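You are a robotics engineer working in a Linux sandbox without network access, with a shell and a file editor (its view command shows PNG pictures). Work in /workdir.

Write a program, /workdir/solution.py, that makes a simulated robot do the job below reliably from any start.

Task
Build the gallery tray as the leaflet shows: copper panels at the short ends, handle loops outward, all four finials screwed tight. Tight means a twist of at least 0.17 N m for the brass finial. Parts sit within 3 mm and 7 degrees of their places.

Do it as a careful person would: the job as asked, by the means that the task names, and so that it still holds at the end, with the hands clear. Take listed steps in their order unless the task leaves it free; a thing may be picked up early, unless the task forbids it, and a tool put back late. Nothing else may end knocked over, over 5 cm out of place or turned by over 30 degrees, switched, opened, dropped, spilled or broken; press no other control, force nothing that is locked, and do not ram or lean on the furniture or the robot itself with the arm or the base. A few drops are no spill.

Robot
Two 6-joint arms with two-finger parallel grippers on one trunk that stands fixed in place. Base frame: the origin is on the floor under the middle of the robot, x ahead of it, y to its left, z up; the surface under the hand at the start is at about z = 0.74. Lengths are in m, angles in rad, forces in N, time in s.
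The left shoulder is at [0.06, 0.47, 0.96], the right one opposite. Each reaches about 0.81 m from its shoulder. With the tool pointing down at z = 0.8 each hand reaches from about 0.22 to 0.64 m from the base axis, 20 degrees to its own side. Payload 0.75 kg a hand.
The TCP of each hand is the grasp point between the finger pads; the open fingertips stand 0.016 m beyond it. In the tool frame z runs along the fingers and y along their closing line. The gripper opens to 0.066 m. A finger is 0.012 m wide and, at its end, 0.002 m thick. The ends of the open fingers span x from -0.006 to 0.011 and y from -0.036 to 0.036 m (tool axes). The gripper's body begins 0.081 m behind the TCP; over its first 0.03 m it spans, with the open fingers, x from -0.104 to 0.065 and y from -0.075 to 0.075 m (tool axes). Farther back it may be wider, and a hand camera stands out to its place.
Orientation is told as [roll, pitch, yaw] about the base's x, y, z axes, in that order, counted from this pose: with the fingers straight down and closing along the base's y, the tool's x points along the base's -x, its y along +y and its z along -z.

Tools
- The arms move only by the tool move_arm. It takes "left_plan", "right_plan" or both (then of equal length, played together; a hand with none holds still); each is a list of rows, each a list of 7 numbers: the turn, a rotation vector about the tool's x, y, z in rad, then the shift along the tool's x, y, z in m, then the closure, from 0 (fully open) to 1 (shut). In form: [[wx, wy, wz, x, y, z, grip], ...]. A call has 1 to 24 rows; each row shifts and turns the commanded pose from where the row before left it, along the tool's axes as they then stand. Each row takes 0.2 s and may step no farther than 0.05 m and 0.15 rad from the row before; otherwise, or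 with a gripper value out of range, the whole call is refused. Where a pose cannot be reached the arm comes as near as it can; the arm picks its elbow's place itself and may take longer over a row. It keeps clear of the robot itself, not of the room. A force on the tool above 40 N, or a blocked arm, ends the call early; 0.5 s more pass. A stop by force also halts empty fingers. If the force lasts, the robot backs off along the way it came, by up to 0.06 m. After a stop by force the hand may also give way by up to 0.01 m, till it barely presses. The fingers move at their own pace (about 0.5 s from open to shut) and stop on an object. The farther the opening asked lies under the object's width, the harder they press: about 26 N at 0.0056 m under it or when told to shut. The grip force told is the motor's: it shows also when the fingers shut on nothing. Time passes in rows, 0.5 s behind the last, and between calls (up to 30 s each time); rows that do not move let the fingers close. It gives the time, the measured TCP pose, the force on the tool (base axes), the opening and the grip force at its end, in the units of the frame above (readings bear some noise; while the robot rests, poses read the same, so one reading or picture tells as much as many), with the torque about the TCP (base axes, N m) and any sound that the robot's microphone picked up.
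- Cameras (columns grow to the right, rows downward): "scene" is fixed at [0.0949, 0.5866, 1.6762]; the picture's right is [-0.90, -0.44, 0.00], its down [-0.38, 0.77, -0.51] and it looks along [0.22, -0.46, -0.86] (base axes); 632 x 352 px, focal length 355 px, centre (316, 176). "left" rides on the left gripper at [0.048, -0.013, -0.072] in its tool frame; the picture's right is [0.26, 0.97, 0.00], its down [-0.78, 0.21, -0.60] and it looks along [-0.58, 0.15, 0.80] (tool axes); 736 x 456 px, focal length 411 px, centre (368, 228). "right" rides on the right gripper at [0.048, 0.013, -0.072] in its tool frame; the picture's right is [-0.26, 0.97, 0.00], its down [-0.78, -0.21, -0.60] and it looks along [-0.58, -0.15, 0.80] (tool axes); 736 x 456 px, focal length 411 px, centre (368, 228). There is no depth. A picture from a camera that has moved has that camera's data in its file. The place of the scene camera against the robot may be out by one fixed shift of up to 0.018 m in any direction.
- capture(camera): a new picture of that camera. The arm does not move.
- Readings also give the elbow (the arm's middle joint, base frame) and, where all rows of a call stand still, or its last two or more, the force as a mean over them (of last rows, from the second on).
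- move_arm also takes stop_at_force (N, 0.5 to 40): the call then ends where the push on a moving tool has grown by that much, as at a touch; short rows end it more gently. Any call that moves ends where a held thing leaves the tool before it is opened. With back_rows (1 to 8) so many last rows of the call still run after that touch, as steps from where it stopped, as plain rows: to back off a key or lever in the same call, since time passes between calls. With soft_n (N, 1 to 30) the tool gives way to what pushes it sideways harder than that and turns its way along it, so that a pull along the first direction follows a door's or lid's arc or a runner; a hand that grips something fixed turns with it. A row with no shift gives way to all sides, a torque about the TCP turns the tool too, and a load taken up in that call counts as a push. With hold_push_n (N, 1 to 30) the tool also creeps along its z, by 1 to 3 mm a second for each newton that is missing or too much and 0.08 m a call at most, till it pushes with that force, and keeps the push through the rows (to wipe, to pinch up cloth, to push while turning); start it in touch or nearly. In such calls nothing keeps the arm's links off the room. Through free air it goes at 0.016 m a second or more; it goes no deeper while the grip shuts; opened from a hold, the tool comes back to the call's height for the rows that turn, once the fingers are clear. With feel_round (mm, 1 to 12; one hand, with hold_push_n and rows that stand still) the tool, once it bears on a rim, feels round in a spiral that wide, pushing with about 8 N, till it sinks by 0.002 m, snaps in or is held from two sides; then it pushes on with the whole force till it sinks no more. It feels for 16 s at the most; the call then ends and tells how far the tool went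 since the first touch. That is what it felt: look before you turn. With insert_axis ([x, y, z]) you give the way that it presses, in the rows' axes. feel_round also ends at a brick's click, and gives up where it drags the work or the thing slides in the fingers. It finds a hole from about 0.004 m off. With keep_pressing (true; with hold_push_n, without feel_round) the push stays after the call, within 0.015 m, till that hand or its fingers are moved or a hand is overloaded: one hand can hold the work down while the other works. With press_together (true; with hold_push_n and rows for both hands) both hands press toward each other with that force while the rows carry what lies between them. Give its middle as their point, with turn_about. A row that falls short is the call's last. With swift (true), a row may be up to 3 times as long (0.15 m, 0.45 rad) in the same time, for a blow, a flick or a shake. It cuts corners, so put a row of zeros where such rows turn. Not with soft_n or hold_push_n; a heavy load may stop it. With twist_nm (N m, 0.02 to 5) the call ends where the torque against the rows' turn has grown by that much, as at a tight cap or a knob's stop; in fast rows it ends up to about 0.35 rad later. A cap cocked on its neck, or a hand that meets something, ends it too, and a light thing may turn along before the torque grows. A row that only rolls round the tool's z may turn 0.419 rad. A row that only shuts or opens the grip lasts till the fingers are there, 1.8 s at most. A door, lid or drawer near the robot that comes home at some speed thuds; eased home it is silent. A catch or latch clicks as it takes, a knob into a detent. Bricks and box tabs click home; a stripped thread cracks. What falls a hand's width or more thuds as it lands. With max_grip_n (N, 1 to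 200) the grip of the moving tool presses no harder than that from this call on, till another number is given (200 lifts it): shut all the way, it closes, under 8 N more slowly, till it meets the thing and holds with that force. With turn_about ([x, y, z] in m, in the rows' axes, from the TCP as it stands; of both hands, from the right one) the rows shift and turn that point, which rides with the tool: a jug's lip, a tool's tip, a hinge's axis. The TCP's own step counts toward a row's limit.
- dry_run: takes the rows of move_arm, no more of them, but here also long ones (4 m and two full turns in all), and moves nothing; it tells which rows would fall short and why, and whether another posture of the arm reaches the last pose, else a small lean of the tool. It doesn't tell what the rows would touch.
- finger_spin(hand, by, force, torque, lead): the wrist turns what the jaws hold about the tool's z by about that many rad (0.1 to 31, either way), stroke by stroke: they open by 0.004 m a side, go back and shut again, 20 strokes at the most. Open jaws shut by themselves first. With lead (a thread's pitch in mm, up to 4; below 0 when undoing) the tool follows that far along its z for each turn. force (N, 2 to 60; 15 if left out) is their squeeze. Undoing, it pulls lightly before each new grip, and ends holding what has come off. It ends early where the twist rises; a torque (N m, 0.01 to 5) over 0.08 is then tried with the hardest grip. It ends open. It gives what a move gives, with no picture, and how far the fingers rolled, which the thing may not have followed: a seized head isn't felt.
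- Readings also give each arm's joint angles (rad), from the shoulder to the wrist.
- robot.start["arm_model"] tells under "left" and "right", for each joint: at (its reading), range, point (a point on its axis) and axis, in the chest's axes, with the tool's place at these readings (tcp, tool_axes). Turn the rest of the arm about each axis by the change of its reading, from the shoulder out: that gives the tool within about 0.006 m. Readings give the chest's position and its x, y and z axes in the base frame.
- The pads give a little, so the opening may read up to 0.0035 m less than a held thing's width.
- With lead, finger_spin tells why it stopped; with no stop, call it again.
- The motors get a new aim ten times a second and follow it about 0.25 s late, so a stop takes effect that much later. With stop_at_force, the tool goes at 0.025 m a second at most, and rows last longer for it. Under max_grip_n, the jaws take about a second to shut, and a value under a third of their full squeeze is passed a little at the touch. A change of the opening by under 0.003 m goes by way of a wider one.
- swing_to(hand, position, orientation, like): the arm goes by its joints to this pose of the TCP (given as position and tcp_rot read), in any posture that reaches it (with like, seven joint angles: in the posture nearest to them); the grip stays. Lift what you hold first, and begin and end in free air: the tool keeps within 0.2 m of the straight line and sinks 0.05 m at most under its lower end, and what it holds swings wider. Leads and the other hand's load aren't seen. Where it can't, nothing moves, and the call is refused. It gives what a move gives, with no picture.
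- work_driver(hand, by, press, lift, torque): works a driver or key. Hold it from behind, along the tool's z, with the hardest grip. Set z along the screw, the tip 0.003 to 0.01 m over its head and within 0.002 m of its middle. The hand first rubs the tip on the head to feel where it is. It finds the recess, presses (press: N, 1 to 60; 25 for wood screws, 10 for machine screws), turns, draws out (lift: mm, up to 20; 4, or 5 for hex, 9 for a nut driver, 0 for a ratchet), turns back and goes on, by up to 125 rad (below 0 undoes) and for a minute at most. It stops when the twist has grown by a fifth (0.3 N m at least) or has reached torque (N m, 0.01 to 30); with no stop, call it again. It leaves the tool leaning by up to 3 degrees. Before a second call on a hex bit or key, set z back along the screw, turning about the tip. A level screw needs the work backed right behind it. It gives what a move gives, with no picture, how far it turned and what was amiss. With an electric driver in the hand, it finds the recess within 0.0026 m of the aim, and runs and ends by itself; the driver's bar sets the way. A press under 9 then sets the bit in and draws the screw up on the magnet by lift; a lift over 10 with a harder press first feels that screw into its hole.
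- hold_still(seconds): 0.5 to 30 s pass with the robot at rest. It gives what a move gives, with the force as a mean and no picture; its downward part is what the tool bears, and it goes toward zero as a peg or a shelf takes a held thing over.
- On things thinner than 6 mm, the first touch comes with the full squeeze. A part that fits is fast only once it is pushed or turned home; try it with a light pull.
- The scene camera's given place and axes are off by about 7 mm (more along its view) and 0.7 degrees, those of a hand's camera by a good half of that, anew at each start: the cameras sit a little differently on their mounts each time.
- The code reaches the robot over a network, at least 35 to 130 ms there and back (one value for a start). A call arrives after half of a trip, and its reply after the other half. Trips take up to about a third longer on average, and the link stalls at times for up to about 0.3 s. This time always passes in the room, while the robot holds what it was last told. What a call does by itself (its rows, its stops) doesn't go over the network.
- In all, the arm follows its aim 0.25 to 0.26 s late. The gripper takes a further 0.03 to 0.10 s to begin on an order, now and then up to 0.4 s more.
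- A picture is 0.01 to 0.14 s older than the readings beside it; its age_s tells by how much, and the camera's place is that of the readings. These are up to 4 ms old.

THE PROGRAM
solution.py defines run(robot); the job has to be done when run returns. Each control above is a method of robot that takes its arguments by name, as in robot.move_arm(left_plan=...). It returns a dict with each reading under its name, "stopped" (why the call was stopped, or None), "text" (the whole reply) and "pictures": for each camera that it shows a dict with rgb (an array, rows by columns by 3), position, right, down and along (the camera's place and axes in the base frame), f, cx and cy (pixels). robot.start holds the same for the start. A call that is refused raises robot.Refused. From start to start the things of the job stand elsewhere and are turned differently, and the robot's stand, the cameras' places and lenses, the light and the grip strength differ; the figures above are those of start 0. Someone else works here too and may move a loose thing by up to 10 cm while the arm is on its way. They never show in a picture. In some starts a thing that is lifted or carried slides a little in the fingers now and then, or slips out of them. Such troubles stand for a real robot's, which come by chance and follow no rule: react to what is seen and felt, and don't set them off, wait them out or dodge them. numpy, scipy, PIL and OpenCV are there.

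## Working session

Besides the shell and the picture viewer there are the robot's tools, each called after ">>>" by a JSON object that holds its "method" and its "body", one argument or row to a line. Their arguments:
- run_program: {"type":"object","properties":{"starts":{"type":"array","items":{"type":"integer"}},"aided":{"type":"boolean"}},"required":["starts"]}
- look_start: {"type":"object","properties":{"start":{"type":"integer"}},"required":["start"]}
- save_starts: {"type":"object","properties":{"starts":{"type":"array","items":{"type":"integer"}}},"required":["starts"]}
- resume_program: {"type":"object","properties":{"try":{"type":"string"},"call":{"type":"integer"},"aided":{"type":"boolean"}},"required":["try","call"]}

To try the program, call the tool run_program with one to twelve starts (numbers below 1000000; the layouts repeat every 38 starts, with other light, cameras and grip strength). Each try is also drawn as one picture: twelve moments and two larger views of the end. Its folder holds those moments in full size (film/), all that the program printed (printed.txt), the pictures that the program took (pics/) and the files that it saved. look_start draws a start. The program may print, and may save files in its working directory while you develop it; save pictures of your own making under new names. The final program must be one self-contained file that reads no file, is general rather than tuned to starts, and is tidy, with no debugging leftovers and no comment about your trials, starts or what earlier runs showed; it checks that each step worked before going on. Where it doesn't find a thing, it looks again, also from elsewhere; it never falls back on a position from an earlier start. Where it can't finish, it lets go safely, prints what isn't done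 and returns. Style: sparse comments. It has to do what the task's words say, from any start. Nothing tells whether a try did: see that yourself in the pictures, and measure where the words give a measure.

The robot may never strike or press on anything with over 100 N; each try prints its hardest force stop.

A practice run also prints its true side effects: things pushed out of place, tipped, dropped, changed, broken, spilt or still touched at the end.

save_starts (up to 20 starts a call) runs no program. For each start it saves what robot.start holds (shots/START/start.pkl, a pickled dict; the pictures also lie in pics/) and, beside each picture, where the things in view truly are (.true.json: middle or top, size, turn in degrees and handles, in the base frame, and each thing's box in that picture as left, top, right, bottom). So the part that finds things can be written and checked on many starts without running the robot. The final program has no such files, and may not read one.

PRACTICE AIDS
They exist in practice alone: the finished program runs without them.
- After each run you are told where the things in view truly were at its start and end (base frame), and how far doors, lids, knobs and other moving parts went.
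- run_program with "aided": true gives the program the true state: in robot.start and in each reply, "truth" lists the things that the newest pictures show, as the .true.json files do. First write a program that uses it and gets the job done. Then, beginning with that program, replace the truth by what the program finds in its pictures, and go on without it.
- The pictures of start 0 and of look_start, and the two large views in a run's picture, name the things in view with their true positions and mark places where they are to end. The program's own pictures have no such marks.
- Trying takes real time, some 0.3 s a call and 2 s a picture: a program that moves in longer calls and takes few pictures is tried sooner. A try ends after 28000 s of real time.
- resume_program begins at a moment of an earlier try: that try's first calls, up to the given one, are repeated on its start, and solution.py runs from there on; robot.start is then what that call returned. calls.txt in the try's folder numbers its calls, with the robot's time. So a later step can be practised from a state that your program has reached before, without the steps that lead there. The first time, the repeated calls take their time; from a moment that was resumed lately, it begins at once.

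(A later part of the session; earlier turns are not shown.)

```bash
cd /workdir; cat > solution.py <<'E'
import numpy as np, time, pickle
from scipy.spatial.transform import Rotation as Rot
R0=np.diag([-1.,1,-1])
def pose(r,h):
    return np.array(r[h+'_position']), Rot.from_euler('xyz',r[h+'_tcp_rot']).as_matrix()@R0
def RPY(r,p,y): return Rot.from_euler('xyz',[r,p,y],degrees=True).as_matrix()@R0
class Arm:
    def __init__(s,robot,h):
        s.robot=robot; s.h=h; s.p,s.R=pose(robot.start,h); s.g=0
    def go(s,p,R,g=None,**kw):
        p=np.array(p,float)
        if g is not None: s.g=g
        rv=Rot.from_matrix(s.R.T@R).as_rotvec()
        n=int(max(1,np.ceil(np.linalg.norm(p-s.p)/0.04),np.ceil(np.linalg.norm(rv)/0.14)))
        rows=[];Rc=s.R
        for i in range(n):
            rows.append([*(rv/n),*(Rc.T@(p-s.p)/n),s.g]); Rc=Rc@Rot.from_rotvec(rv/n).as_matrix()
        t=time.time()
        r=s.robot.move_arm(**{s.h+'_plan':[[float(v) for v in x] for x in rows]},**kw)
        s.p,s.R=p,R
        mp,mR=pose(r,s.h)
        print(s.h,'cmd',p.round(4),'err mm',((mp-p)*1e3).round(1),'deg',np.degrees(Rot.from_matrix(mR@R.T).as_rotvec()).round(2),r[s.h+'_ft_force'],r['stopped'],list(r['pictures']),round(time.time()-t,2),r['time'])
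        return r
def run(robot):
    L=Arm(robot,'left');Rr=Arm(robot,'right')
    r=L.go([0.36,0.40,0.92],RPY(0,0,0)); print(r['text'])
    r=robot.capture(camera='left'); print(r['text'], r.keys())
    for y in (0.1,0.0):
        Rr.go([0.56,y,0.95],RPY(0,-15,10)); robot.capture(camera='right')
    for x,z in((0.63,0.86),(0.66,0.92)):
      for y in (-0.08,0.02,0.1):
        Rr.go([x-0.03,y,z+0.02],RPY(0,-20,10)); robot.capture(camera='right')
    Rr.go([0.42,0.05,0.93],RPY(0,20,10)); robot.capture(camera='right')
    robot.capture(camera='scene')
    Rr.go([0.40,-0.07,0.85],RPY(0,0,10)); robot.capture(camera='right')
    Rr.go([0.37,-0.195,0.82],RPY(0,0,0)); robot.capture(camera='right')
    Rr.go([0.51,-0.21,0.80],RPY(0,0,0)); robot.capture(camera='right')
    L.go([0.286,0.37,0.86],RPY(0,0,0)); robot.capture(camera='left')
    L.go([0.286,0.37,0.81],RPY(0,0,0)); robot.capture(camera='left')
    L.go([0.31,0.37,0.81],RPY(0,20,0)); robot.capture(camera='left')
    L.go([0.31,0.37,0.88],RPY(0,0,0))
    L.go([0.49,0.33,0.84],RPY(0,0,90)); robot.capture(camera='left')
    L.go([0.49,0.33,0.84],RPY(0,0,90),1); robot.capture(camera='left')
    robot.capture(camera='scene')
E
```

```text
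(no output)
```

>>> {"method": "run_program", "body": {
  "starts": [0],
  "aided": true
}}

```text
start 0: the program ran to its end; ended at 29 s after 39 calls; force stops 0; side effects: none; picture: runs/004_start0/film.png
truly, at the start (base frame, m): oblong tray middle [0.436, 0.055, 0.777], turned 93.0 degrees; grooved post middle [0.286, 0.37, 0.76], turned -118.0 degrees; grooved post middle [0.399, 0.339, 0.76], turned -22.0 degrees; grooved post middle [0.605, 0.304, 0.76], turned -97.0 degrees; grooved post middle [0.28, 0.508, 0.76], turned 172.0 degrees; grooved post middle [0.549, 0.269, 0.76], turned 44.0 degrees; grooved post middle [0.356, 0.259, 0.76], turned 82.0 degrees; brass panel middle [0.501, 0.503, 0.772], turned -3.0 degrees; brass panel middle [0.497, 0.431, 0.772], turned -3.0 degrees; brass panel middle [0.495, 0.395, 0.772], turned -3.0 degrees; brass panel middle [0.491, 0.323, 0.772], turned -3.0 degrees; copper panel middle [0.499, 0.467, 0.772], turned -3.0 degrees; copper panel middle [0.493, 0.359, 0.772], turned -3.0 degrees; wooden rail middle [0.26, -0.014, 0.744], turned -90.0 degrees; wooden rail middle [0.581, 0.008, 0.744], turned -93.0 degrees; loop handle middle [0.373, -0.195, 0.752], turned 161.0 degrees
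truly, at the end (base frame, m): oblong tray middle [0.436, 0.055, 0.777], turned 93.0 degrees; grooved post middle [0.286, 0.37, 0.76], turned -118.0 degrees; grooved post middle [0.399, 0.339, 0.76], turned -22.0 degrees; grooved post middle [0.28, 0.508, 0.76], turned 172.0 degrees; brass panel middle [0.501, 0.503, 0.772], turned -3.0 degrees; brass panel middle [0.497, 0.431, 0.772], turned -3.0 degrees; brass panel middle [0.495, 0.395, 0.772], turned -3.0 degrees; brass panel middle [0.491, 0.323, 0.772], turned -3.0 degrees; copper panel middle [0.499, 0.467, 0.772], turned -3.0 degrees; copper panel middle [0.493, 0.359, 0.772], turned -3.0 degrees; wooden rail middle [0.26, -0.014, 0.744], turned -90.0 degrees; wooden rail middle [0.581, 0.008, 0.744], turned -93.0 degrees; loop handle middle [0.373, -0.195, 0.752], turned 161.0 degrees; loop handle middle [0.333, -0.371, 0.752], turned -107.0 degrees; brass finial middle [0.502, -0.26, 0.754], turned -52.0 degrees; brass finial middle [0.495, -0.328, 0.754], turned -50.0 degrees
]
right_torque: [0.09, -0.01, 0.02]
right_finger_gap: 0.0661
right_grasp_force: 0.0
right_joint angles: [0.942, 0.457, 0.0, 1.246, 0.0, 1.457, 0.937]
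right_elbow: [0.1689, -0.3201, 1.203]
left joints allow a turn about the tool's z of: [3.142, -2.793]
chest position: [-0.0001, -0.0001, 0.9602]
chest axes: [[1.0, 0.0, 0.0], [0.0, 1.0, 0.0], [0.0, 0.0, 1.0]]
taken dict_keys(['stopped', 'text', 'taken', 'truth', 'pictures'])
right cmd [0.56 0.1  0.95] err mm [-136.5 -112.9    8.6] deg [-1.1   9.96 -6.07] [-1.4, -2.3, -0.6] None [] 1.25 2.9
right cmd [0.56 0.   0.95] err mm [-144.  -112.2    2.3] deg [-1.94 10.38 -6.32] [4.2, 3.6, 1.5] None [] 1.2 4.3
right cmd [ 0.6  -0.08  0.88] err mm [-165.4 -116.8    2.8] deg [-1.43 10.51 -6.36] [2.2, 1.6, -0.4] None [] 1.11 5.7
right cmd [0.6  0.02 0.88] err mm [-160.  -118.5    4.8] deg [-0.99  9.76 -5.74] [-2.9, -2.5, -0.7] None [] 1.04 7.0
right cmd [0.6  0.1  0.88] err mm [-151.1 -119.6    1.6] deg [-1.24  9.78 -5.57] [-3.4, -3.9, -0.6] None [] 0.96 8.1
right cmd [ 0.63 -0.08  0.94] err mm [-156.3 -121.4   -6.7] deg [-1.53 10.33 -6.27] [3.8, 2.2, 0.3] None [] 1.35 9.8
right cmd [0.63 0.02 0.94] err mm [-148.9 -121.9   -0.6] deg [-1.07  9.86 -5.64] [-4.0, -3.5, -0.6] None [] 1.03 11.1
right cmd [0.63 0.1  0.94] err mm [-142.1 -140.5   -2.2] deg [-1.12  9.74 -5.54] [-1.1, -2.2, 0.9] None [] 0.97 12.3
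right cmd [0.42 0.05 0.93] err mm [-140.5 -118.6   25.8] deg [-1.86  9.36 -5.98] [3.4, 4.4, 0.5] None [] 1.51 14.3
right cmd [ 0.4  -0.07  0.85] err mm [-166.1 -113.7   40.3] deg [-1.19  9.79 -6.09] [1.6, 1.5, -0.4] None [] 1.19 15.9
right cmd [ 0.37  -0.195  0.82 ] err mm [-185.3 -109.8   47.8] deg [-0.69  9.57 -6.02] [1.3, 1.3, -0.4] None [] 1.34 17.4
right cmd [ 0.51 -0.21  0.8 ] err mm [-198.1 -126.5   28.5] deg [-0.56  9.68 -6.2 ] [-1.8, -1.1, 0.3] None [] 1.23 19.0
left cmd [0.286 0.37  0.86 ] err mm [ 1.4 -0.6  0.1] deg [-0.    0.52  0.11] [1.5, -1.4, -0.5] None [] 1.08 20.3
left cmd [0.286 0.37  0.81 ] err mm [ 3.8 -2.4  4.4] deg [-0.4  -0.4   0.17] [0.1, 0.6, 1.3] None [] 0.84 21.4
left cmd [0.31 0.37 0.81] err mm [-0.5 -2.6  1.6] deg [-0.16 -0.4   0.06] [-1.2, -0.3, 0.7] None [] 1.12 22.7
left cmd [0.31 0.37 0.88] err mm [ 0.  -0.8 -0.8] deg [ 0.11  0.46 -0.  ] [2.0, -0.9, -0.8] None [] 1.15 24.2
left cmd [0.49 0.33 0.84] err mm [-1.7 -0.8  1.8] deg [-0.29  0.23 -0.28] [-2.6, 0.0, -0.7] None [] 2.32 27.2
left cmd [0.49 0.33 0.84] err mm [-1.2 -0.1  1.3] deg [-0.    0.29  0.18] [-3.5, 0.9, -0.3] None [] 0.95 28.6
```

```bash
cd /workdir/runs/004_start0; ls . pics film; head -40 printed.txt; head -20 calls.txt | cut -c1-300
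```

```text
.:
calls.txt
film
film.png
pics
printed.txt
solution.py

film:
00_0s.png
01_6s.png
02_6s.png
03_11s.png
04_15s.png
05_15s.png
06_20s.png
07_20s.png
08_27s.png
09_29s.png
10_29s.png
11_29s.png

pics:
000_left.json
000_left.png
000_right.json
000_right.png
000_scene.json
000_scene.png
002_left.json
002_left.png
004_right.json
004_right.png
006_right.json
006_right.png
009_right.json
009_right.png
011_right.json
011_right.png
013_right.json
013_right.png
015_right.json
015_right.png
018_right.json
018_right.png
020_right.json
020_right.png
022_right.json
022_right.png
023_scene.json
023_scene.png
025_right.json
025_right.png
027_right.json
027_right.png
029_right.json
029_right.png
032_left.json
032_left.png
034_left.json
034_left.png
036_left.json
036_left.png
040_left.json
040_left.png
042_left.json
042_left.png
043_scene.json
043_scene.png
left cmd [0.36 0.4  0.92] err mm [1.8 0.6 2.3] deg [ 0.    0.4  -0.11] [2.6, 0.7, 0.4] None [] 1.2 1.2
time: 1.2
left_position: [0.3618, 0.4006, 0.9223]
left_tcp_rot: [0.0, 0.007, -0.002]
left_ft_force: [2.6, 0.7, 0.4]
left_torque: [0.0, 0.06, 0.02]
left_finger_gap: 0.0661
left_grasp_force: 0.1
left_joint angles: [0.225, -0.045, 0.0, 2.103, 0.002, 1.093, 0.222]
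left_elbow: [0.1052, 0.4601, 1.2621]
right_position: [0.3418, -0.0822, 0.9637]
right_tcp_rot: [-0.016, 0.01, 0.004]
right_ft_force: [-1.8, -1.8, -0.4]
right_torque: [0.09, -0.01, 0.02]
right_finger_gap: 0.0661
right_grasp_force: 0.0
right_joint angles: [0.942, 0.457, 0.0, 1.246, 0.0, 1.457, 0.937]
right_elbow: [0.1689, -0.3201, 1.203]
left joints allow a turn about the tool's z of: [3.142, -2.793]
chest position: [-0.0001, -0.0001, 0.9602]
chest axes: [[1.0, 0.0, 0.0], [0.0, 1.0, 0.0], [0.0, 0.0, 1.0]]
taken dict_keys(['stopped', 'text', 'taken', 'truth', 'pictures'])
right cmd [0.56 0.1  0.95] err mm [-136.5 -112.9    8.6] deg [-1.1   9.96 -6.07] [-1.4, -2.3, -0.6] None [] 1.25 2.9
right cmd [0.56 0.   0.95] err mm [-144.  -112.2    2.3] deg [-1.94 10.38 -6.32] [4.2, 3.6, 1.5] None [] 1.2 4.3
right cmd [ 0.6  -0.08  0.88] err mm [-165.4 -116.8    2.8] deg [-1.43 10.51 -6.36] [2.2, 1.6, -0.4] None [] 1.11 5.7
right cmd [0.6  0.02 0.88] err mm [-160.  -118.5    4.8] deg [-0.99  9.76 -5.74] [-2.9, -2.5, -0.7] None [] 1.04 7.0
right cmd [0.6  0.1  0.88] err mm [-151.1 -119.6    1.6] deg [-1.24  9.78 -5.57] [-3.4, -3.9, -0.6] None [] 0.96 8.1
right cmd [ 0.63 -0.08  0.94] err mm [-156.3 -121.4   -6.7] deg [-1.53 10.33 -6.27] [3.8, 2.2, 0.3] None [] 1.35 9.8
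right cmd [0.63 0.02 0.94] err mm [-148.9 -121.9   -0.6] deg [-1.07  9.86 -5.64] [-4.0, -3.5, -0.6] None [] 1.03 11.1
right cmd [0.63 0.1  0.94] err mm [-142.1 -140.5   -2.2] deg [-1.12  9.74 -5.54] [-1.1, -2.2, 0.9] None [] 0.97 12.3
right cmd [0.42 0.05 0.93] err mm [-140.5 -118.6   25.8] deg [-1.86  9.36 -5.98] [3.4, 4.4, 0.5] None [] 1.51 14.3
right cmd [ 0.4  -0.07  0.85] err mm [-166.1 -113.7   40.3] deg [-1.19  9.79 -6.09] [1.6, 1.5, -0.4] None [] 1.19 15.9
right cmd [ 0.37  -0.195  0.82 ] err mm [-185.3 -109.8   47.8] deg [-0.69  9.57 -6.02] [1.3, 1.3, -0.4] None [] 1.34 17.4
right cmd [ 0.51 -0.21  0.8 ] err mm [-198.1 -126.5   28.5] deg [-0.56  9.68 -6.2 ] [-1.8, -1.1, 0.3] None [] 1.23 19.0
left cmd [0.286 0.37  0.86 ] err mm [ 1.4 -0.6  0.1] deg [-0.    0.52  0.11] [1.5, -1.4, -0.5] None [] 1.08 20.3
left cmd [0.286 0.37  0.81 ] err mm [ 3.8 -2.4  4.4] deg [-0.4  -0.4   0.17] [0.1, 0.6, 1.3] None [] 0.84 21.4
left cmd [0.31 0.37 0.81] err mm [-0.5 -2.6  1.6] deg [-0.16 -0.4   0.06] [-1.2, -0.3, 0.7] None [] 1.12 22.7
left cmd [0.31 0.37 0.88] err mm [ 0.  -0.8 -0.8] deg [ 0.11  0.46 -0.  ] [2.0, -0.9, -0.8] None [] 1.15 24.2
left cmd [0.49 0.33 0.84] err mm [-1.7 -0.8  1.8] deg [-0.29  0.23 -0.28] [-2.6, 0.0, -0.7] None [] 2.32 27.2
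left cmd [0.49 0.33 0.84] err mm [-1.2 -0.1  1.3] deg [-0.    0.29  0.18] [-3.5, 0.9, -0.3] None [] 0.95 28.6
1 1.2 s move_arm
2 1.3 s capture
3 2.9 s move_arm
4 3.0 s capture
5 4.3 s move_arm
6 4.4 s capture
7 5.7 s move_arm
8 5.8 s capture
9 7.0 s move_arm
10 7.1 s capture
11 8.1 s move_arm
12 8.2 s capture
13 9.8 s move_arm
14 9.9 s capture
15 11.1 s move_arm
16 11.2 s capture
17 12.3 s move_arm
18 12.4 s capture
19 14.3 s move_arm
20 14.4 s capture
```

View /workdir/runs/004_start0/film.png

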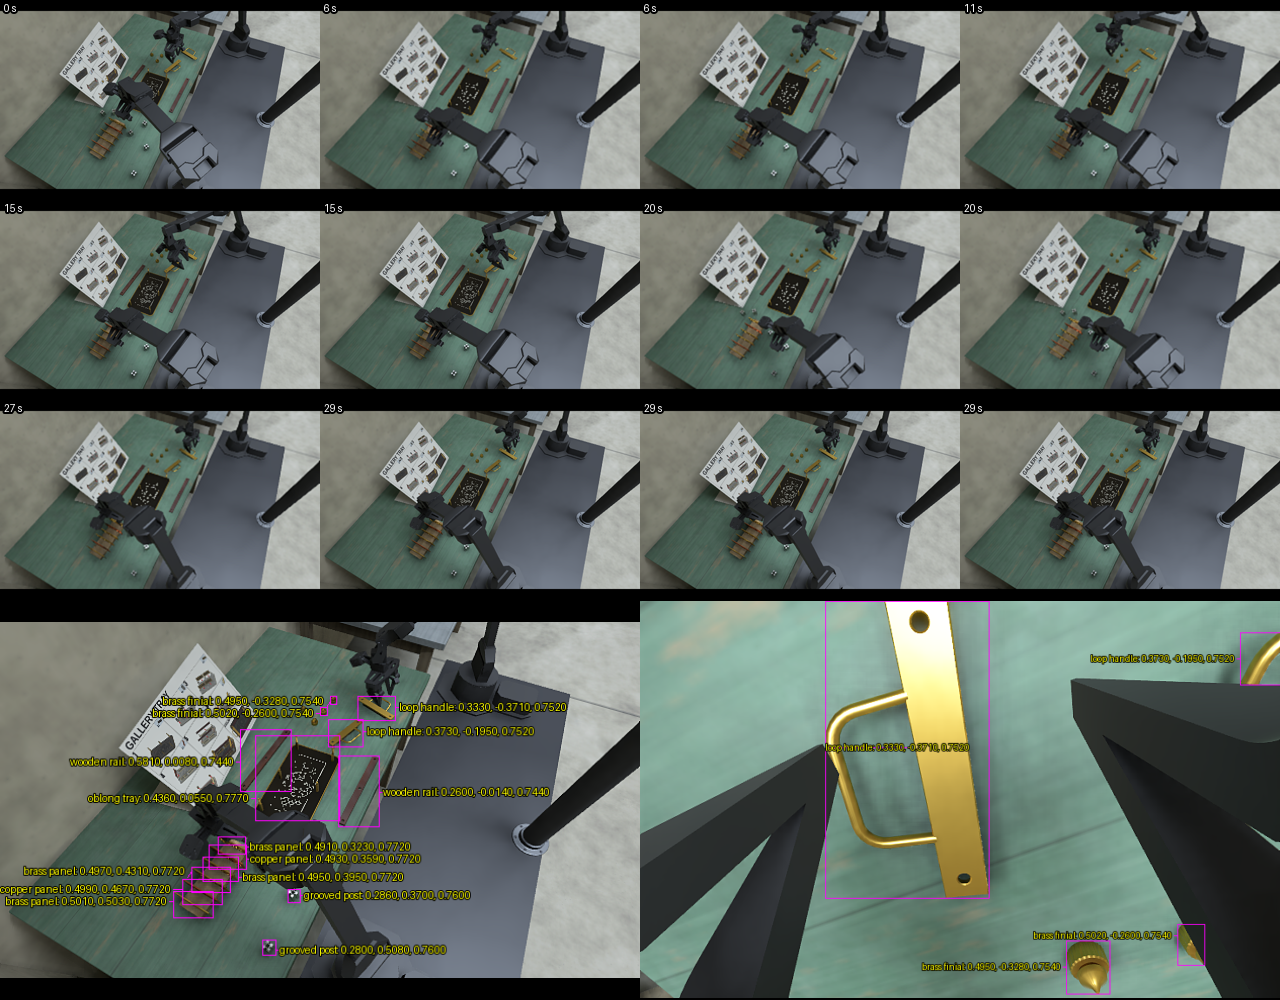

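```bash
cd /workdir; cat > dev/grid.py <<'E'
import sys,cv2,numpy as np,os
out=sys.argv[1]; nc=int(sys.argv[2]); sc=float(sys.argv[3]); ims=[]
for f in sys.argv[4:]:
    im=cv2.imread(f); im=cv2.resize(im,(int(736*sc),int(456*sc)),interpolation=cv2.INTER_AREA if sc<1 else cv2.INTER_CUBIC)
    cv2.putText(im,os.path.basename(f)[:-4],(5,18),0,0.55,(0,0,255),2); ims.append(im)
while len(ims)%nc: ims.append(ims[0]*0)
cv2.imwrite(out,np.vstack([np.hstack(ims[i:i+nc]) for i in range(0,len(ims),nc)]))
E
cd runs/004_start0/pics; python3 /workdir/dev/grid.py /workdir/tmp/a.png 2 1 015_right.png 020_right.png 034_left.png 036_left.png 040_left.png 042_left.png
```

```text
(no output)
```

View /workdir/tmp/a.png

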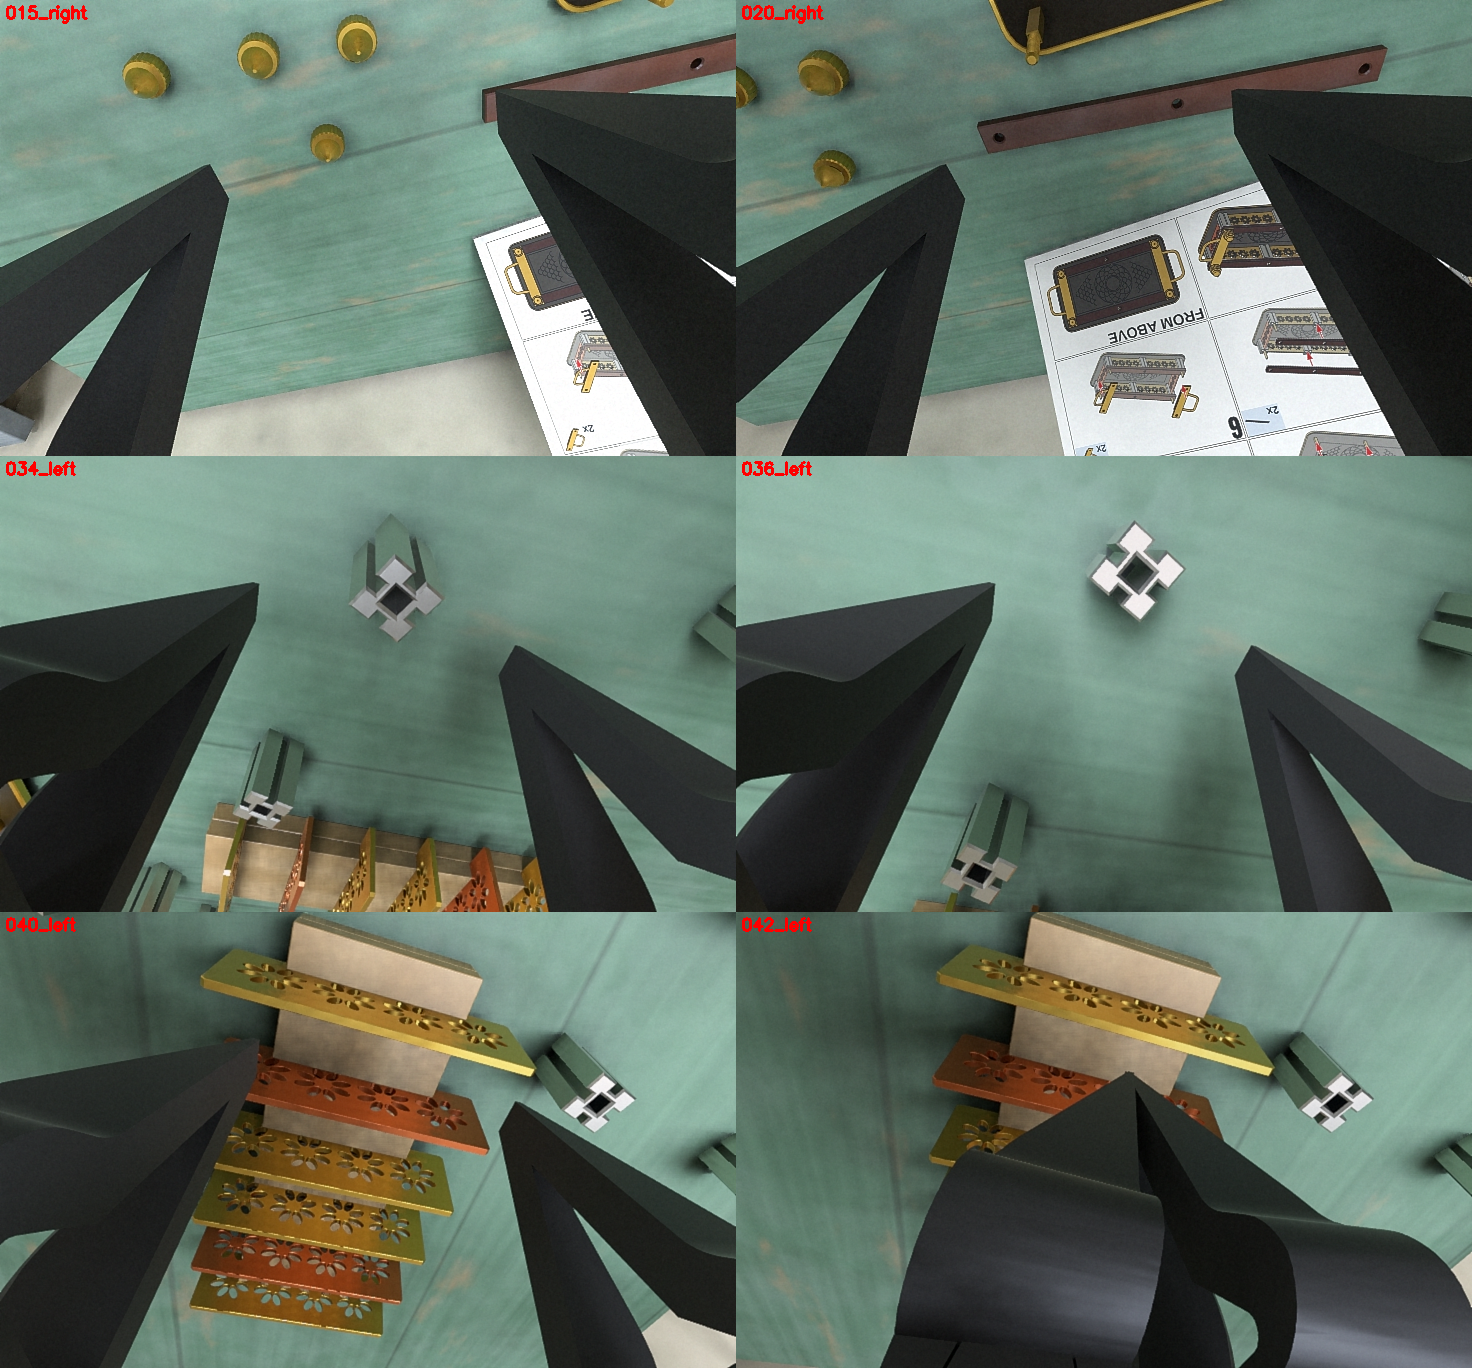

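```bash
cd /workdir; python3 - <<'E'
s=open('solution.py').read()
s=s[:s.index('def run(')]+'''
def tilt(h,p,t,yaw=None):
    sh=np.array([0.06,0.47 if h=='left' else -0.47]); d=np.array(p[:2])-sh; a=np.arctan2(d[1],d[0])
    if yaw is None: yaw=np.degrees(a)
    R=Rot.from_rotvec(np.radians(t)*np.array([np.sin(a),-np.cos(a),0])).as_matrix()@RPY(0,0,yaw)
    w=np.array(p)-0.2*R[:,2]; print('reach',np.linalg.norm(w-[*sh,0.96]))
    return R
def run(robot):
    L=Arm(robot,'left');Rr=Arm(robot,'right')
    L.go([0.36,0.40,0.92],RPY(0,0,0))
    for p,t,y in (([0.56,-0.08,0.95],30,35),([0.60,-0.04,0.92],35,35),([0.60,-0.04,0.99],40,30),([0.58,0.0,0.93],42,45),([0.58,0.0,1.0],45,45)):
        Rr.go(p,tilt('right',p,t,y)); robot.capture(camera='right')
    for p,t,y in (([0.40,-0.10,0.93],0,90),([0.40,-0.10,0.86],0,90),([0.38,-0.075,0.845],0,90),([0.38,-0.11,0.83],30,70),([0.38,-0.12,0.79],55,55),([0.38,-0.12,0.87],30,55)):
        Rr.go(p,tilt('right',p,t,y)); robot.capture(camera='right')
    for p,t,y in (([0.49,-0.33,0.87],0,0),([0.495,-0.328,0.79],0,0),([0.47,-0.335,0.79],50,20),([0.45,-0.33,0.87],0,0),([0.31,-0.40,0.80],45,40),([0.35,-0.35,0.92],0,0)):
        Rr.go(p,tilt('right',p,t,y)); robot.capture(camera='right')
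    for p,t,y in (([0.56,0.18,0.95],30,-30),([0.64,0.14,0.92],35,-30),([0.66,0.14,1.0],40,-30),([0.63,0.08,0.93],42,-40),([0.64,0.08,1.0],45,-40)):
        L.go(p,tilt('left',p,t,y)); robot.capture(camera='left')
    for p,t,y in (([0.40,0.20,0.93],0,-90),([0.43,0.12,0.87],0,-90),([0.365,0.175,0.845],0,-90),([0.36,0.19,0.85],0,0),([0.47,0.40,0.85],0,0),([0.42,0.42,0.83],40,0)):
        L.go(p,tilt('left',p,t,y)); robot.capture(camera='left')
'''
open('solution.py','w').write(s)
E
```

```text
(no output)
```

>>> {"method": "run_program", "body": {
  "starts": [0],
  "aided": true
}}

```text
start 0: the program ran to its end; ended at 49 s after 57 calls; force stops 0; side effects: none; picture: runs/005_start0/film.png
truly, at the start (base frame, m): oblong tray middle [0.436, 0.055, 0.777], turned 93.0 degrees; grooved post middle [0.286, 0.37, 0.76], turned -118.0 degrees; grooved post middle [0.399, 0.339, 0.76], turned -22.0 degrees; grooved post middle [0.605, 0.304, 0.76], turned -97.0 degrees; grooved post middle [0.28, 0.508, 0.76], turned 172.0 degrees; grooved post middle [0.549, 0.269, 0.76], turned 44.0 degrees; grooved post middle [0.356, 0.259, 0.76], turned 82.0 degrees; brass panel middle [0.501, 0.503, 0.772], turned -3.0 degrees; brass panel middle [0.497, 0.431, 0.772], turned -3.0 degrees; brass panel middle [0.495, 0.395, 0.772], turned -3.0 degrees; brass panel middle [0.491, 0.323, 0.772], turned -3.0 degrees; copper panel middle [0.499, 0.467, 0.772], turned -3.0 degrees; copper panel middle [0.493, 0.359, 0.772], turned -3.0 degrees; wooden rail middle [0.26, -0.014, 0.744], turned -90.0 degrees; wooden rail middle [0.581, 0.008, 0.744], turned -93.0 degrees; loop handle middle [0.373, -0.195, 0.752], turned 161.0 degrees
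truly, at the end (base frame, m): oblong tray middle [0.436, 0.055, 0.777], turned 93.0 degrees; grooved post middle [0.605, 0.304, 0.76], turned -97.0 degrees; grooved post middle [0.28, 0.508, 0.76], turned 172.0 degrees; grooved post middle [0.549, 0.269, 0.76], turned 44.0 degrees; grooved post middle [0.356, 0.259, 0.76], turned 82.0 degrees; brass panel middle [0.501, 0.503, 0.772], turned -3.0 degrees; brass panel middle [0.497, 0.431, 0.772], turned -3.0 degrees; brass panel middle [0.495, 0.395, 0.772], turned -3.0 degrees; brass panel middle [0.491, 0.323, 0.772], turned -3.0 degrees; copper panel middle [0.499, 0.467, 0.772], turned -3.0 degrees; copper panel middle [0.493, 0.359, 0.772], turned -3.0 degrees; wooden rail middle [0.26, -0.014, 0.744], turned -90.0 degrees; wooden rail middle [0.581, 0.008, 0.744], turned -93.0 degrees; loop handle middle [0.373, -0.195, 0.752], turned 161.0 degrees; loop handle middle [0.333, -0.371, 0.752], turned -107.0 degrees; brass finial middle [0.502, -0.26, 0.754], turned -52.0 degrees
 None [] 0.89 14.6
reach 0.38337428167878607
right cmd [ 0.38 -0.12  0.87] err mm [ 6.5 30.  24.9] deg [-17.49   6.75   8.11] [-2.2, -3.1, 0.0] None [] 1.44 16.4
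reach 0.4654030511288038
right cmd [ 0.49 -0.33  0.87] err mm [36.  59.8 72.2] deg [-17.36   7.08   8.25] [-5.6, -2.4, -1.3] None [] 1.72 18.7
reach 0.4585727859347957
right cmd [ 0.495 -0.328  0.79 ] err mm [29.9 37.4 74.6] deg [-17.26   7.04   8.53] [1.9, 0.7, 0.6] None [] 0.98 20.1
reach 0.2815120702367229
right cmd [ 0.47  -0.335  0.79 ] err mm [32.3 32.2 74.8] deg [-17.54   7.83   7.53] [2.9, 1.1, -1.8] None [] 1.53 22.2
reach 0.42871902220452035
right cmd [ 0.45 -0.33  0.87] err mm [37.1 52.5 77.9] deg [-17.38   6.77   8.78] [-3.7, -1.6, -0.1] None [] 1.22 24.3
reach 0.11964500408006043
right cmd [ 0.31 -0.4   0.8 ] err mm [ 46.6  20.1 121.4] deg [-17.57   6.84   7.89] [1.7, 0.3, -0.5] None [] 1.65 26.6
reach 0.3522782990761708
right cmd [ 0.35 -0.35  0.92] err mm [46.7 57.  94.3] deg [-17.6    6.77   8.63] [-3.1, -1.2, -0.9] None [] 1.56 28.9
reach 0.5051070483094795
left cmd [0.56 0.18 0.95] err mm [-2.1  4.1 -0.8] deg [0.25 0.62 0.42] [-2.1, 1.7, -0.1] None [] 1.33 31.2
reach 0.5662973633698376
left cmd [0.64 0.14 0.92] err mm [-2.7 -0.4 -2. ] deg [0.08 0.27 0.24] [-3.4, 2.6, 0.1] None [] 0.88 32.5
reach 0.5888071934392733
left cmd [0.66 0.14 1.  ] err mm [-0.8  0.  -2.1] deg [ 0.27  0.5  -0.13] [-5.5, 2.7, -0.7] None [] 0.89 33.9
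reach 0.5693221771056236
left cmd [0.63 0.08 0.93] err mm [ 1.1 -0.2  3.9] deg [-0.31  0.03  0.21] [1.2, -0.3, 1.4] None [] 1.33 35.2
reach 0.5862824300698083
left cmd [0.64 0.08 1.  ] err mm [ 0.5 -1.  -5.9] deg [ 0.53  0.74 -0.01] [-3.8, 2.3, -0.9] None [] 0.73 36.3
reach 0.46626172907499075
left cmd [0.4  0.2  0.93] err mm [ 2.6 -1.7 -5.4] deg [0.51 0.52 0.39] [3.4, -2.2, -0.5] None [] 1.45 38.8
reach 0.521056618804521
left cmd [0.43 0.12 0.87] err mm [-0.8  1.9  1.3] deg [ 0.29 -0.   -0.01] [-2.9, 3.1, -0.5] None [] 0.66 40.2
reach 0.43275281628199713
left cmd [0.365 0.175 0.845] err mm [ 1.6  1.2 -6.8] deg [0.97 0.69 0.11] [2.0, -3.2, -1.7] None [] 0.81 41.5
reach 0.42011903075200013
left cmd [0.36 0.19 0.85] err mm [ 0.1 -0.2 -6.8] deg [ 0.8   0.68 -0.41] [3.4, -2.3, -0.6] None [] 1.82 44.6
reach 0.4255584566190642
left cmd [0.47 0.4  0.85] err mm [-1.3  1.2 -0.9] deg [-0.29  0.11  0.23] [-2.9, 0.4, -0.3] None [] 1.28 46.5
reach 0.2360418965518771
left cmd [0.42 0.42 0.83] err mm [ 0.5 -1.8 -3.7] deg [-0.12  0.75 -0.04] [2.0, -0.7, -2.0] None [] 1.18 48.5
```

```bash
cd /workdir/runs/005_start0; head -24 printed.txt; cd pics; ls *.png | tr '\n' ' '; python3 - <<'E'
import cv2,glob,numpy as np
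R=sorted(glob.glob('*right.png'))[1:]; L=sorted(glob.glob('*left.png'))[1:]
ims=[cv2.imread(f)[::-1,::-1] for f in R[1:5]+L[1:5]]
cv2.imwrite('/workdir/tmp/a.png',np.vstack([np.hstack(ims[i:i+2]) for i in range(0,8,2)]))
E
```

```text
left cmd [0.36 0.4  0.92] err mm [1.8 0.6 2.3] deg [ 0.    0.4  -0.11] [2.6, 0.7, 0.4] None [] 0.98 1.2
reach 0.5584918866778288
right cmd [ 0.56 -0.08  0.95] err mm [ 0.4 -4.3 -0.7] deg [-0.08  0.76 -0.36] [-4.3, -3.3, -0.1] None [] 1.37 3.0
reach 0.5887444124616447
right cmd [ 0.6  -0.04  0.92] err mm [ 0.9 -3.1 -0.7] deg [ 0.04  0.69 -0.13] [-4.8, -3.2, -1.1] None [] 0.85 4.1
reach 0.5908541635557389
right cmd [ 0.6  -0.04  0.99] err mm [  2.9  -0.7 -21.5] deg [-1.15  1.72  0.28] [4.1, 3.1, -0.2] None [] 0.76 5.2
reach 0.5793766673886618
right cmd [0.58 0.   0.93] err mm [-1.1  3.5  2.8] deg [ 0.35  0.27 -0.28] [0.9, 1.6, 2.0] None [] 0.81 6.4
reach 0.5881847873536381
right cmd [0.58 0.   1.  ] err mm [ -0.6   0.8 -24.6] deg [-1.27  1.59  0.01] [0.3, 0.1, -1.2] None [] 0.84 7.5
reach 0.5304714883949938
right cmd [ 0.4  -0.1   0.93] err mm [ 2.3  2.1 -9.5] deg [ 0.    0.63 -0.22] [3.8, 5.2, -0.5] None [] 1.78 9.8
reach 0.51234753829798
right cmd [ 0.4  -0.1   0.86] err mm [4.3 2.5 6.3] deg [ 0.69 -0.29 -0.22] [0.2, 0.3, 1.3] None [] 0.87 10.9
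reach 0.515412456194066
right cmd [ 0.38  -0.075  0.845] err mm [-0.3 -1.   1.4] deg [-0.12  0.29  0.3 ] [-2.7, -2.8, 0.8] None [] 0.71 11.8
reach 0.38410144802235624
right cmd [ 0.38 -0.11  0.83] err mm [-0.4  1.  -5. ] deg [-0.52  0.73  0.13] [1.9, 1.8, -1.7] None [] 1.3 13.5
reach 0.31529061523174134
right cmd [ 0.38 -0.12  0.79] err mm [ 0.5  9.2 29.3] deg [-18.11   6.88   8.41] [2.1, 0.2, 0.2] None [] 0.89 14.6
reach 0.38337428167878607
right cmd [ 0.38 -0.12  0.87] err mm [ 6.5 30.  24.9] deg [-17.49   6.75   8.11] [-2.2, -3.1, 0.0] None [] 1.44 16.4
reach 0.4654030511288038
000_left.png 000_right.png 000_scene.png 003_right.png 005_right.png 008_right.png 010_right.png 012_right.png 014_right.png 017_right.png 019_right.png 021_right.png 023_right.png 026_right.png 028_right.png 030_right.png 033_right.png 035_right.png 037_right.png 040_right.png 042_left.png 044_left.png 046_left.png 049_left.png 051_left.png 053_left.png 056_left.png 058_left.png 060_left.png 063_left.png 065_left.png 
```

View /workdir/tmp/a.png

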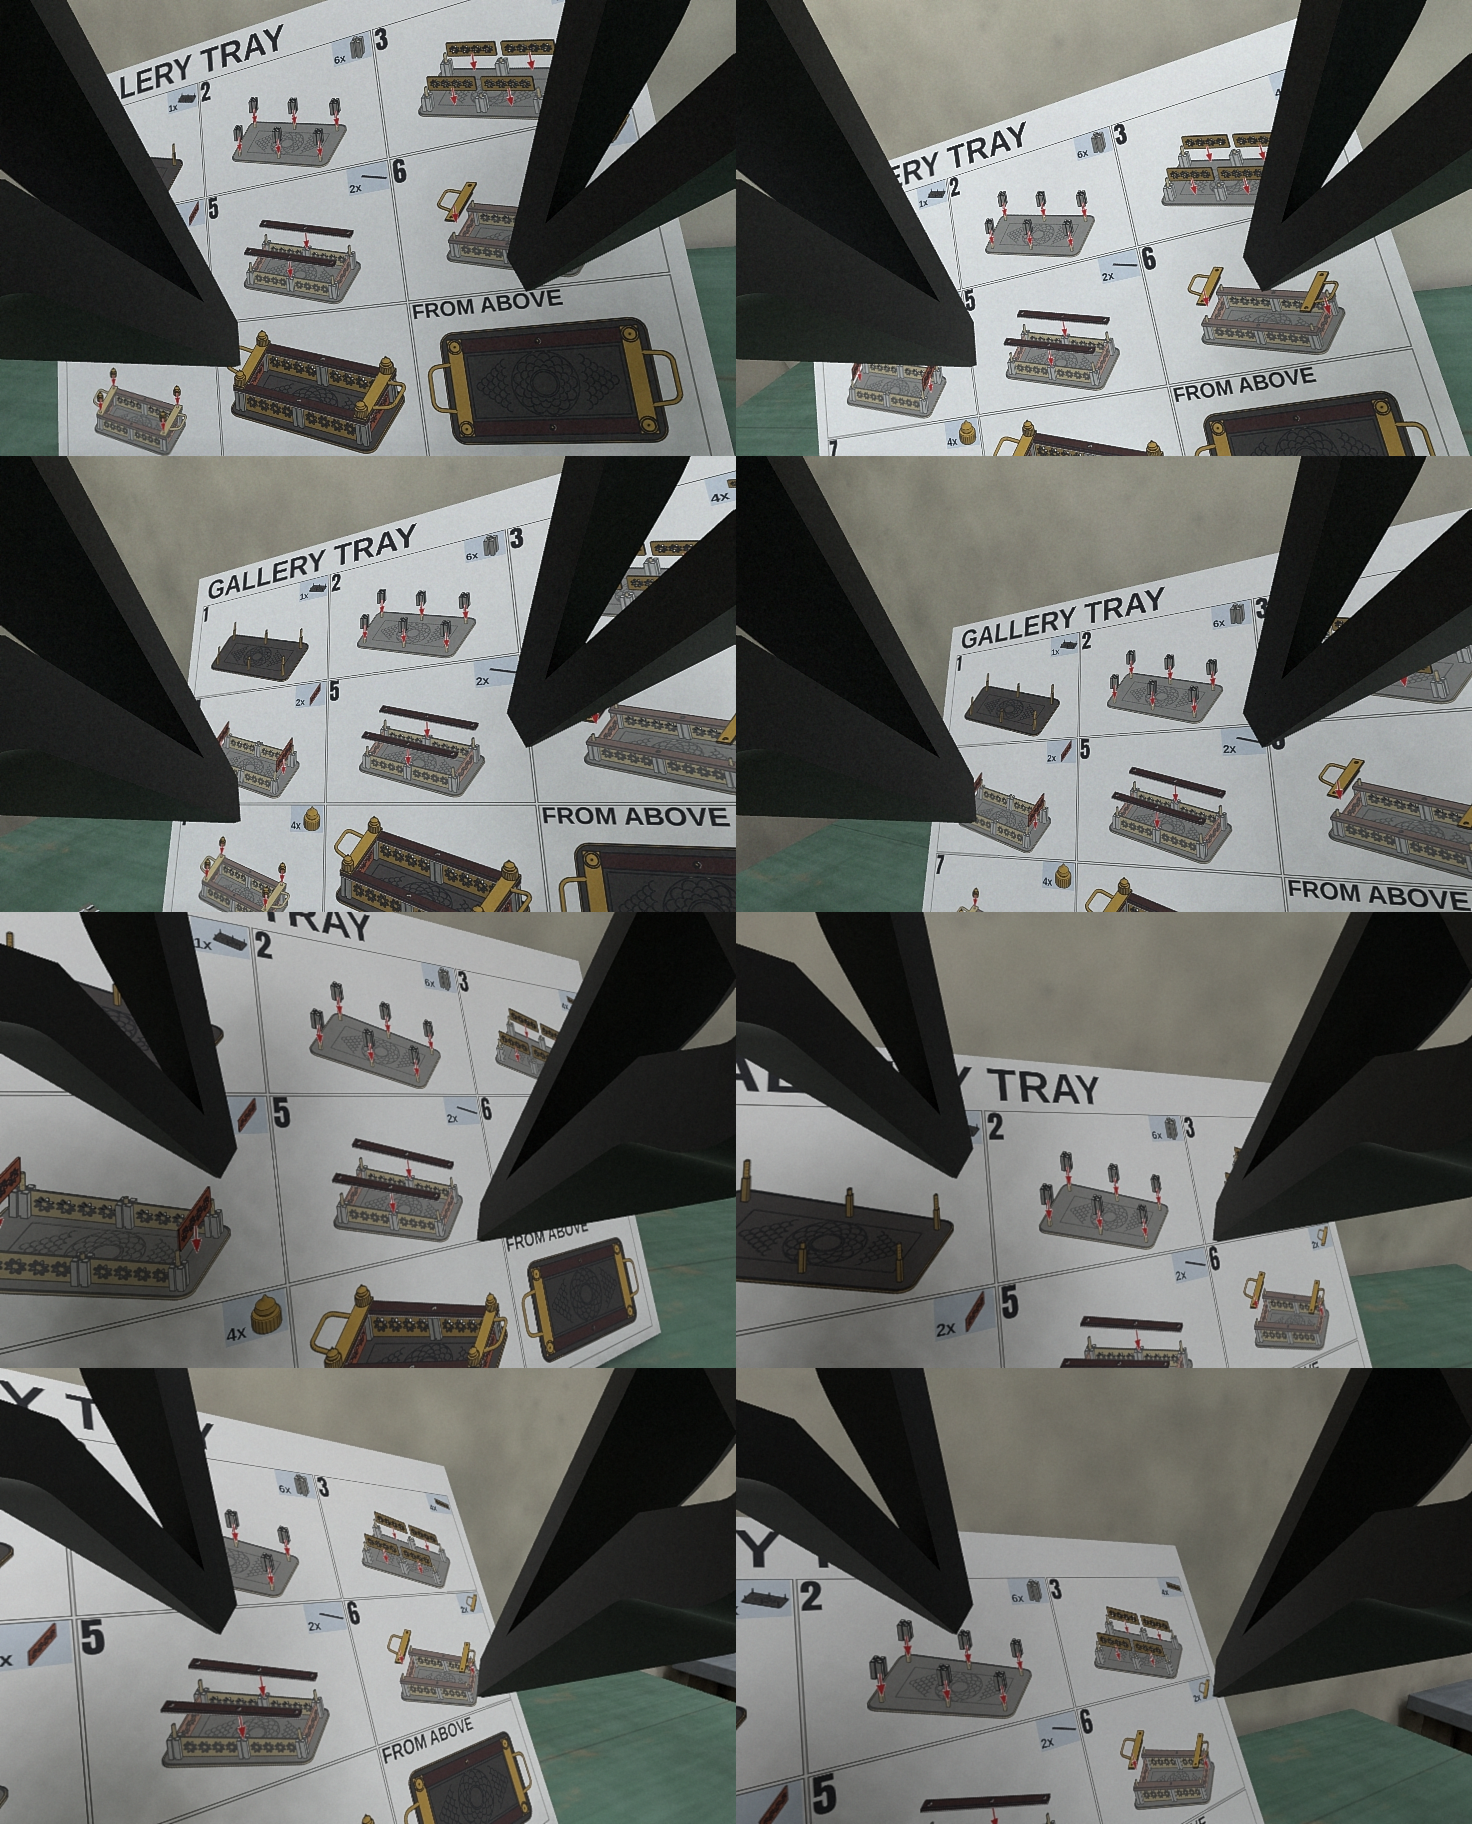

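```bash
cd /workdir/runs/005_start0/pics; python3 /workdir/dev/grid.py /workdir/tmp/a.png 2 1 014_right.png 019_right.png 021_right.png 023_right.png 033_right.png 040_right.png 056_left.png 063_left.png
```

```text
(no output)
```

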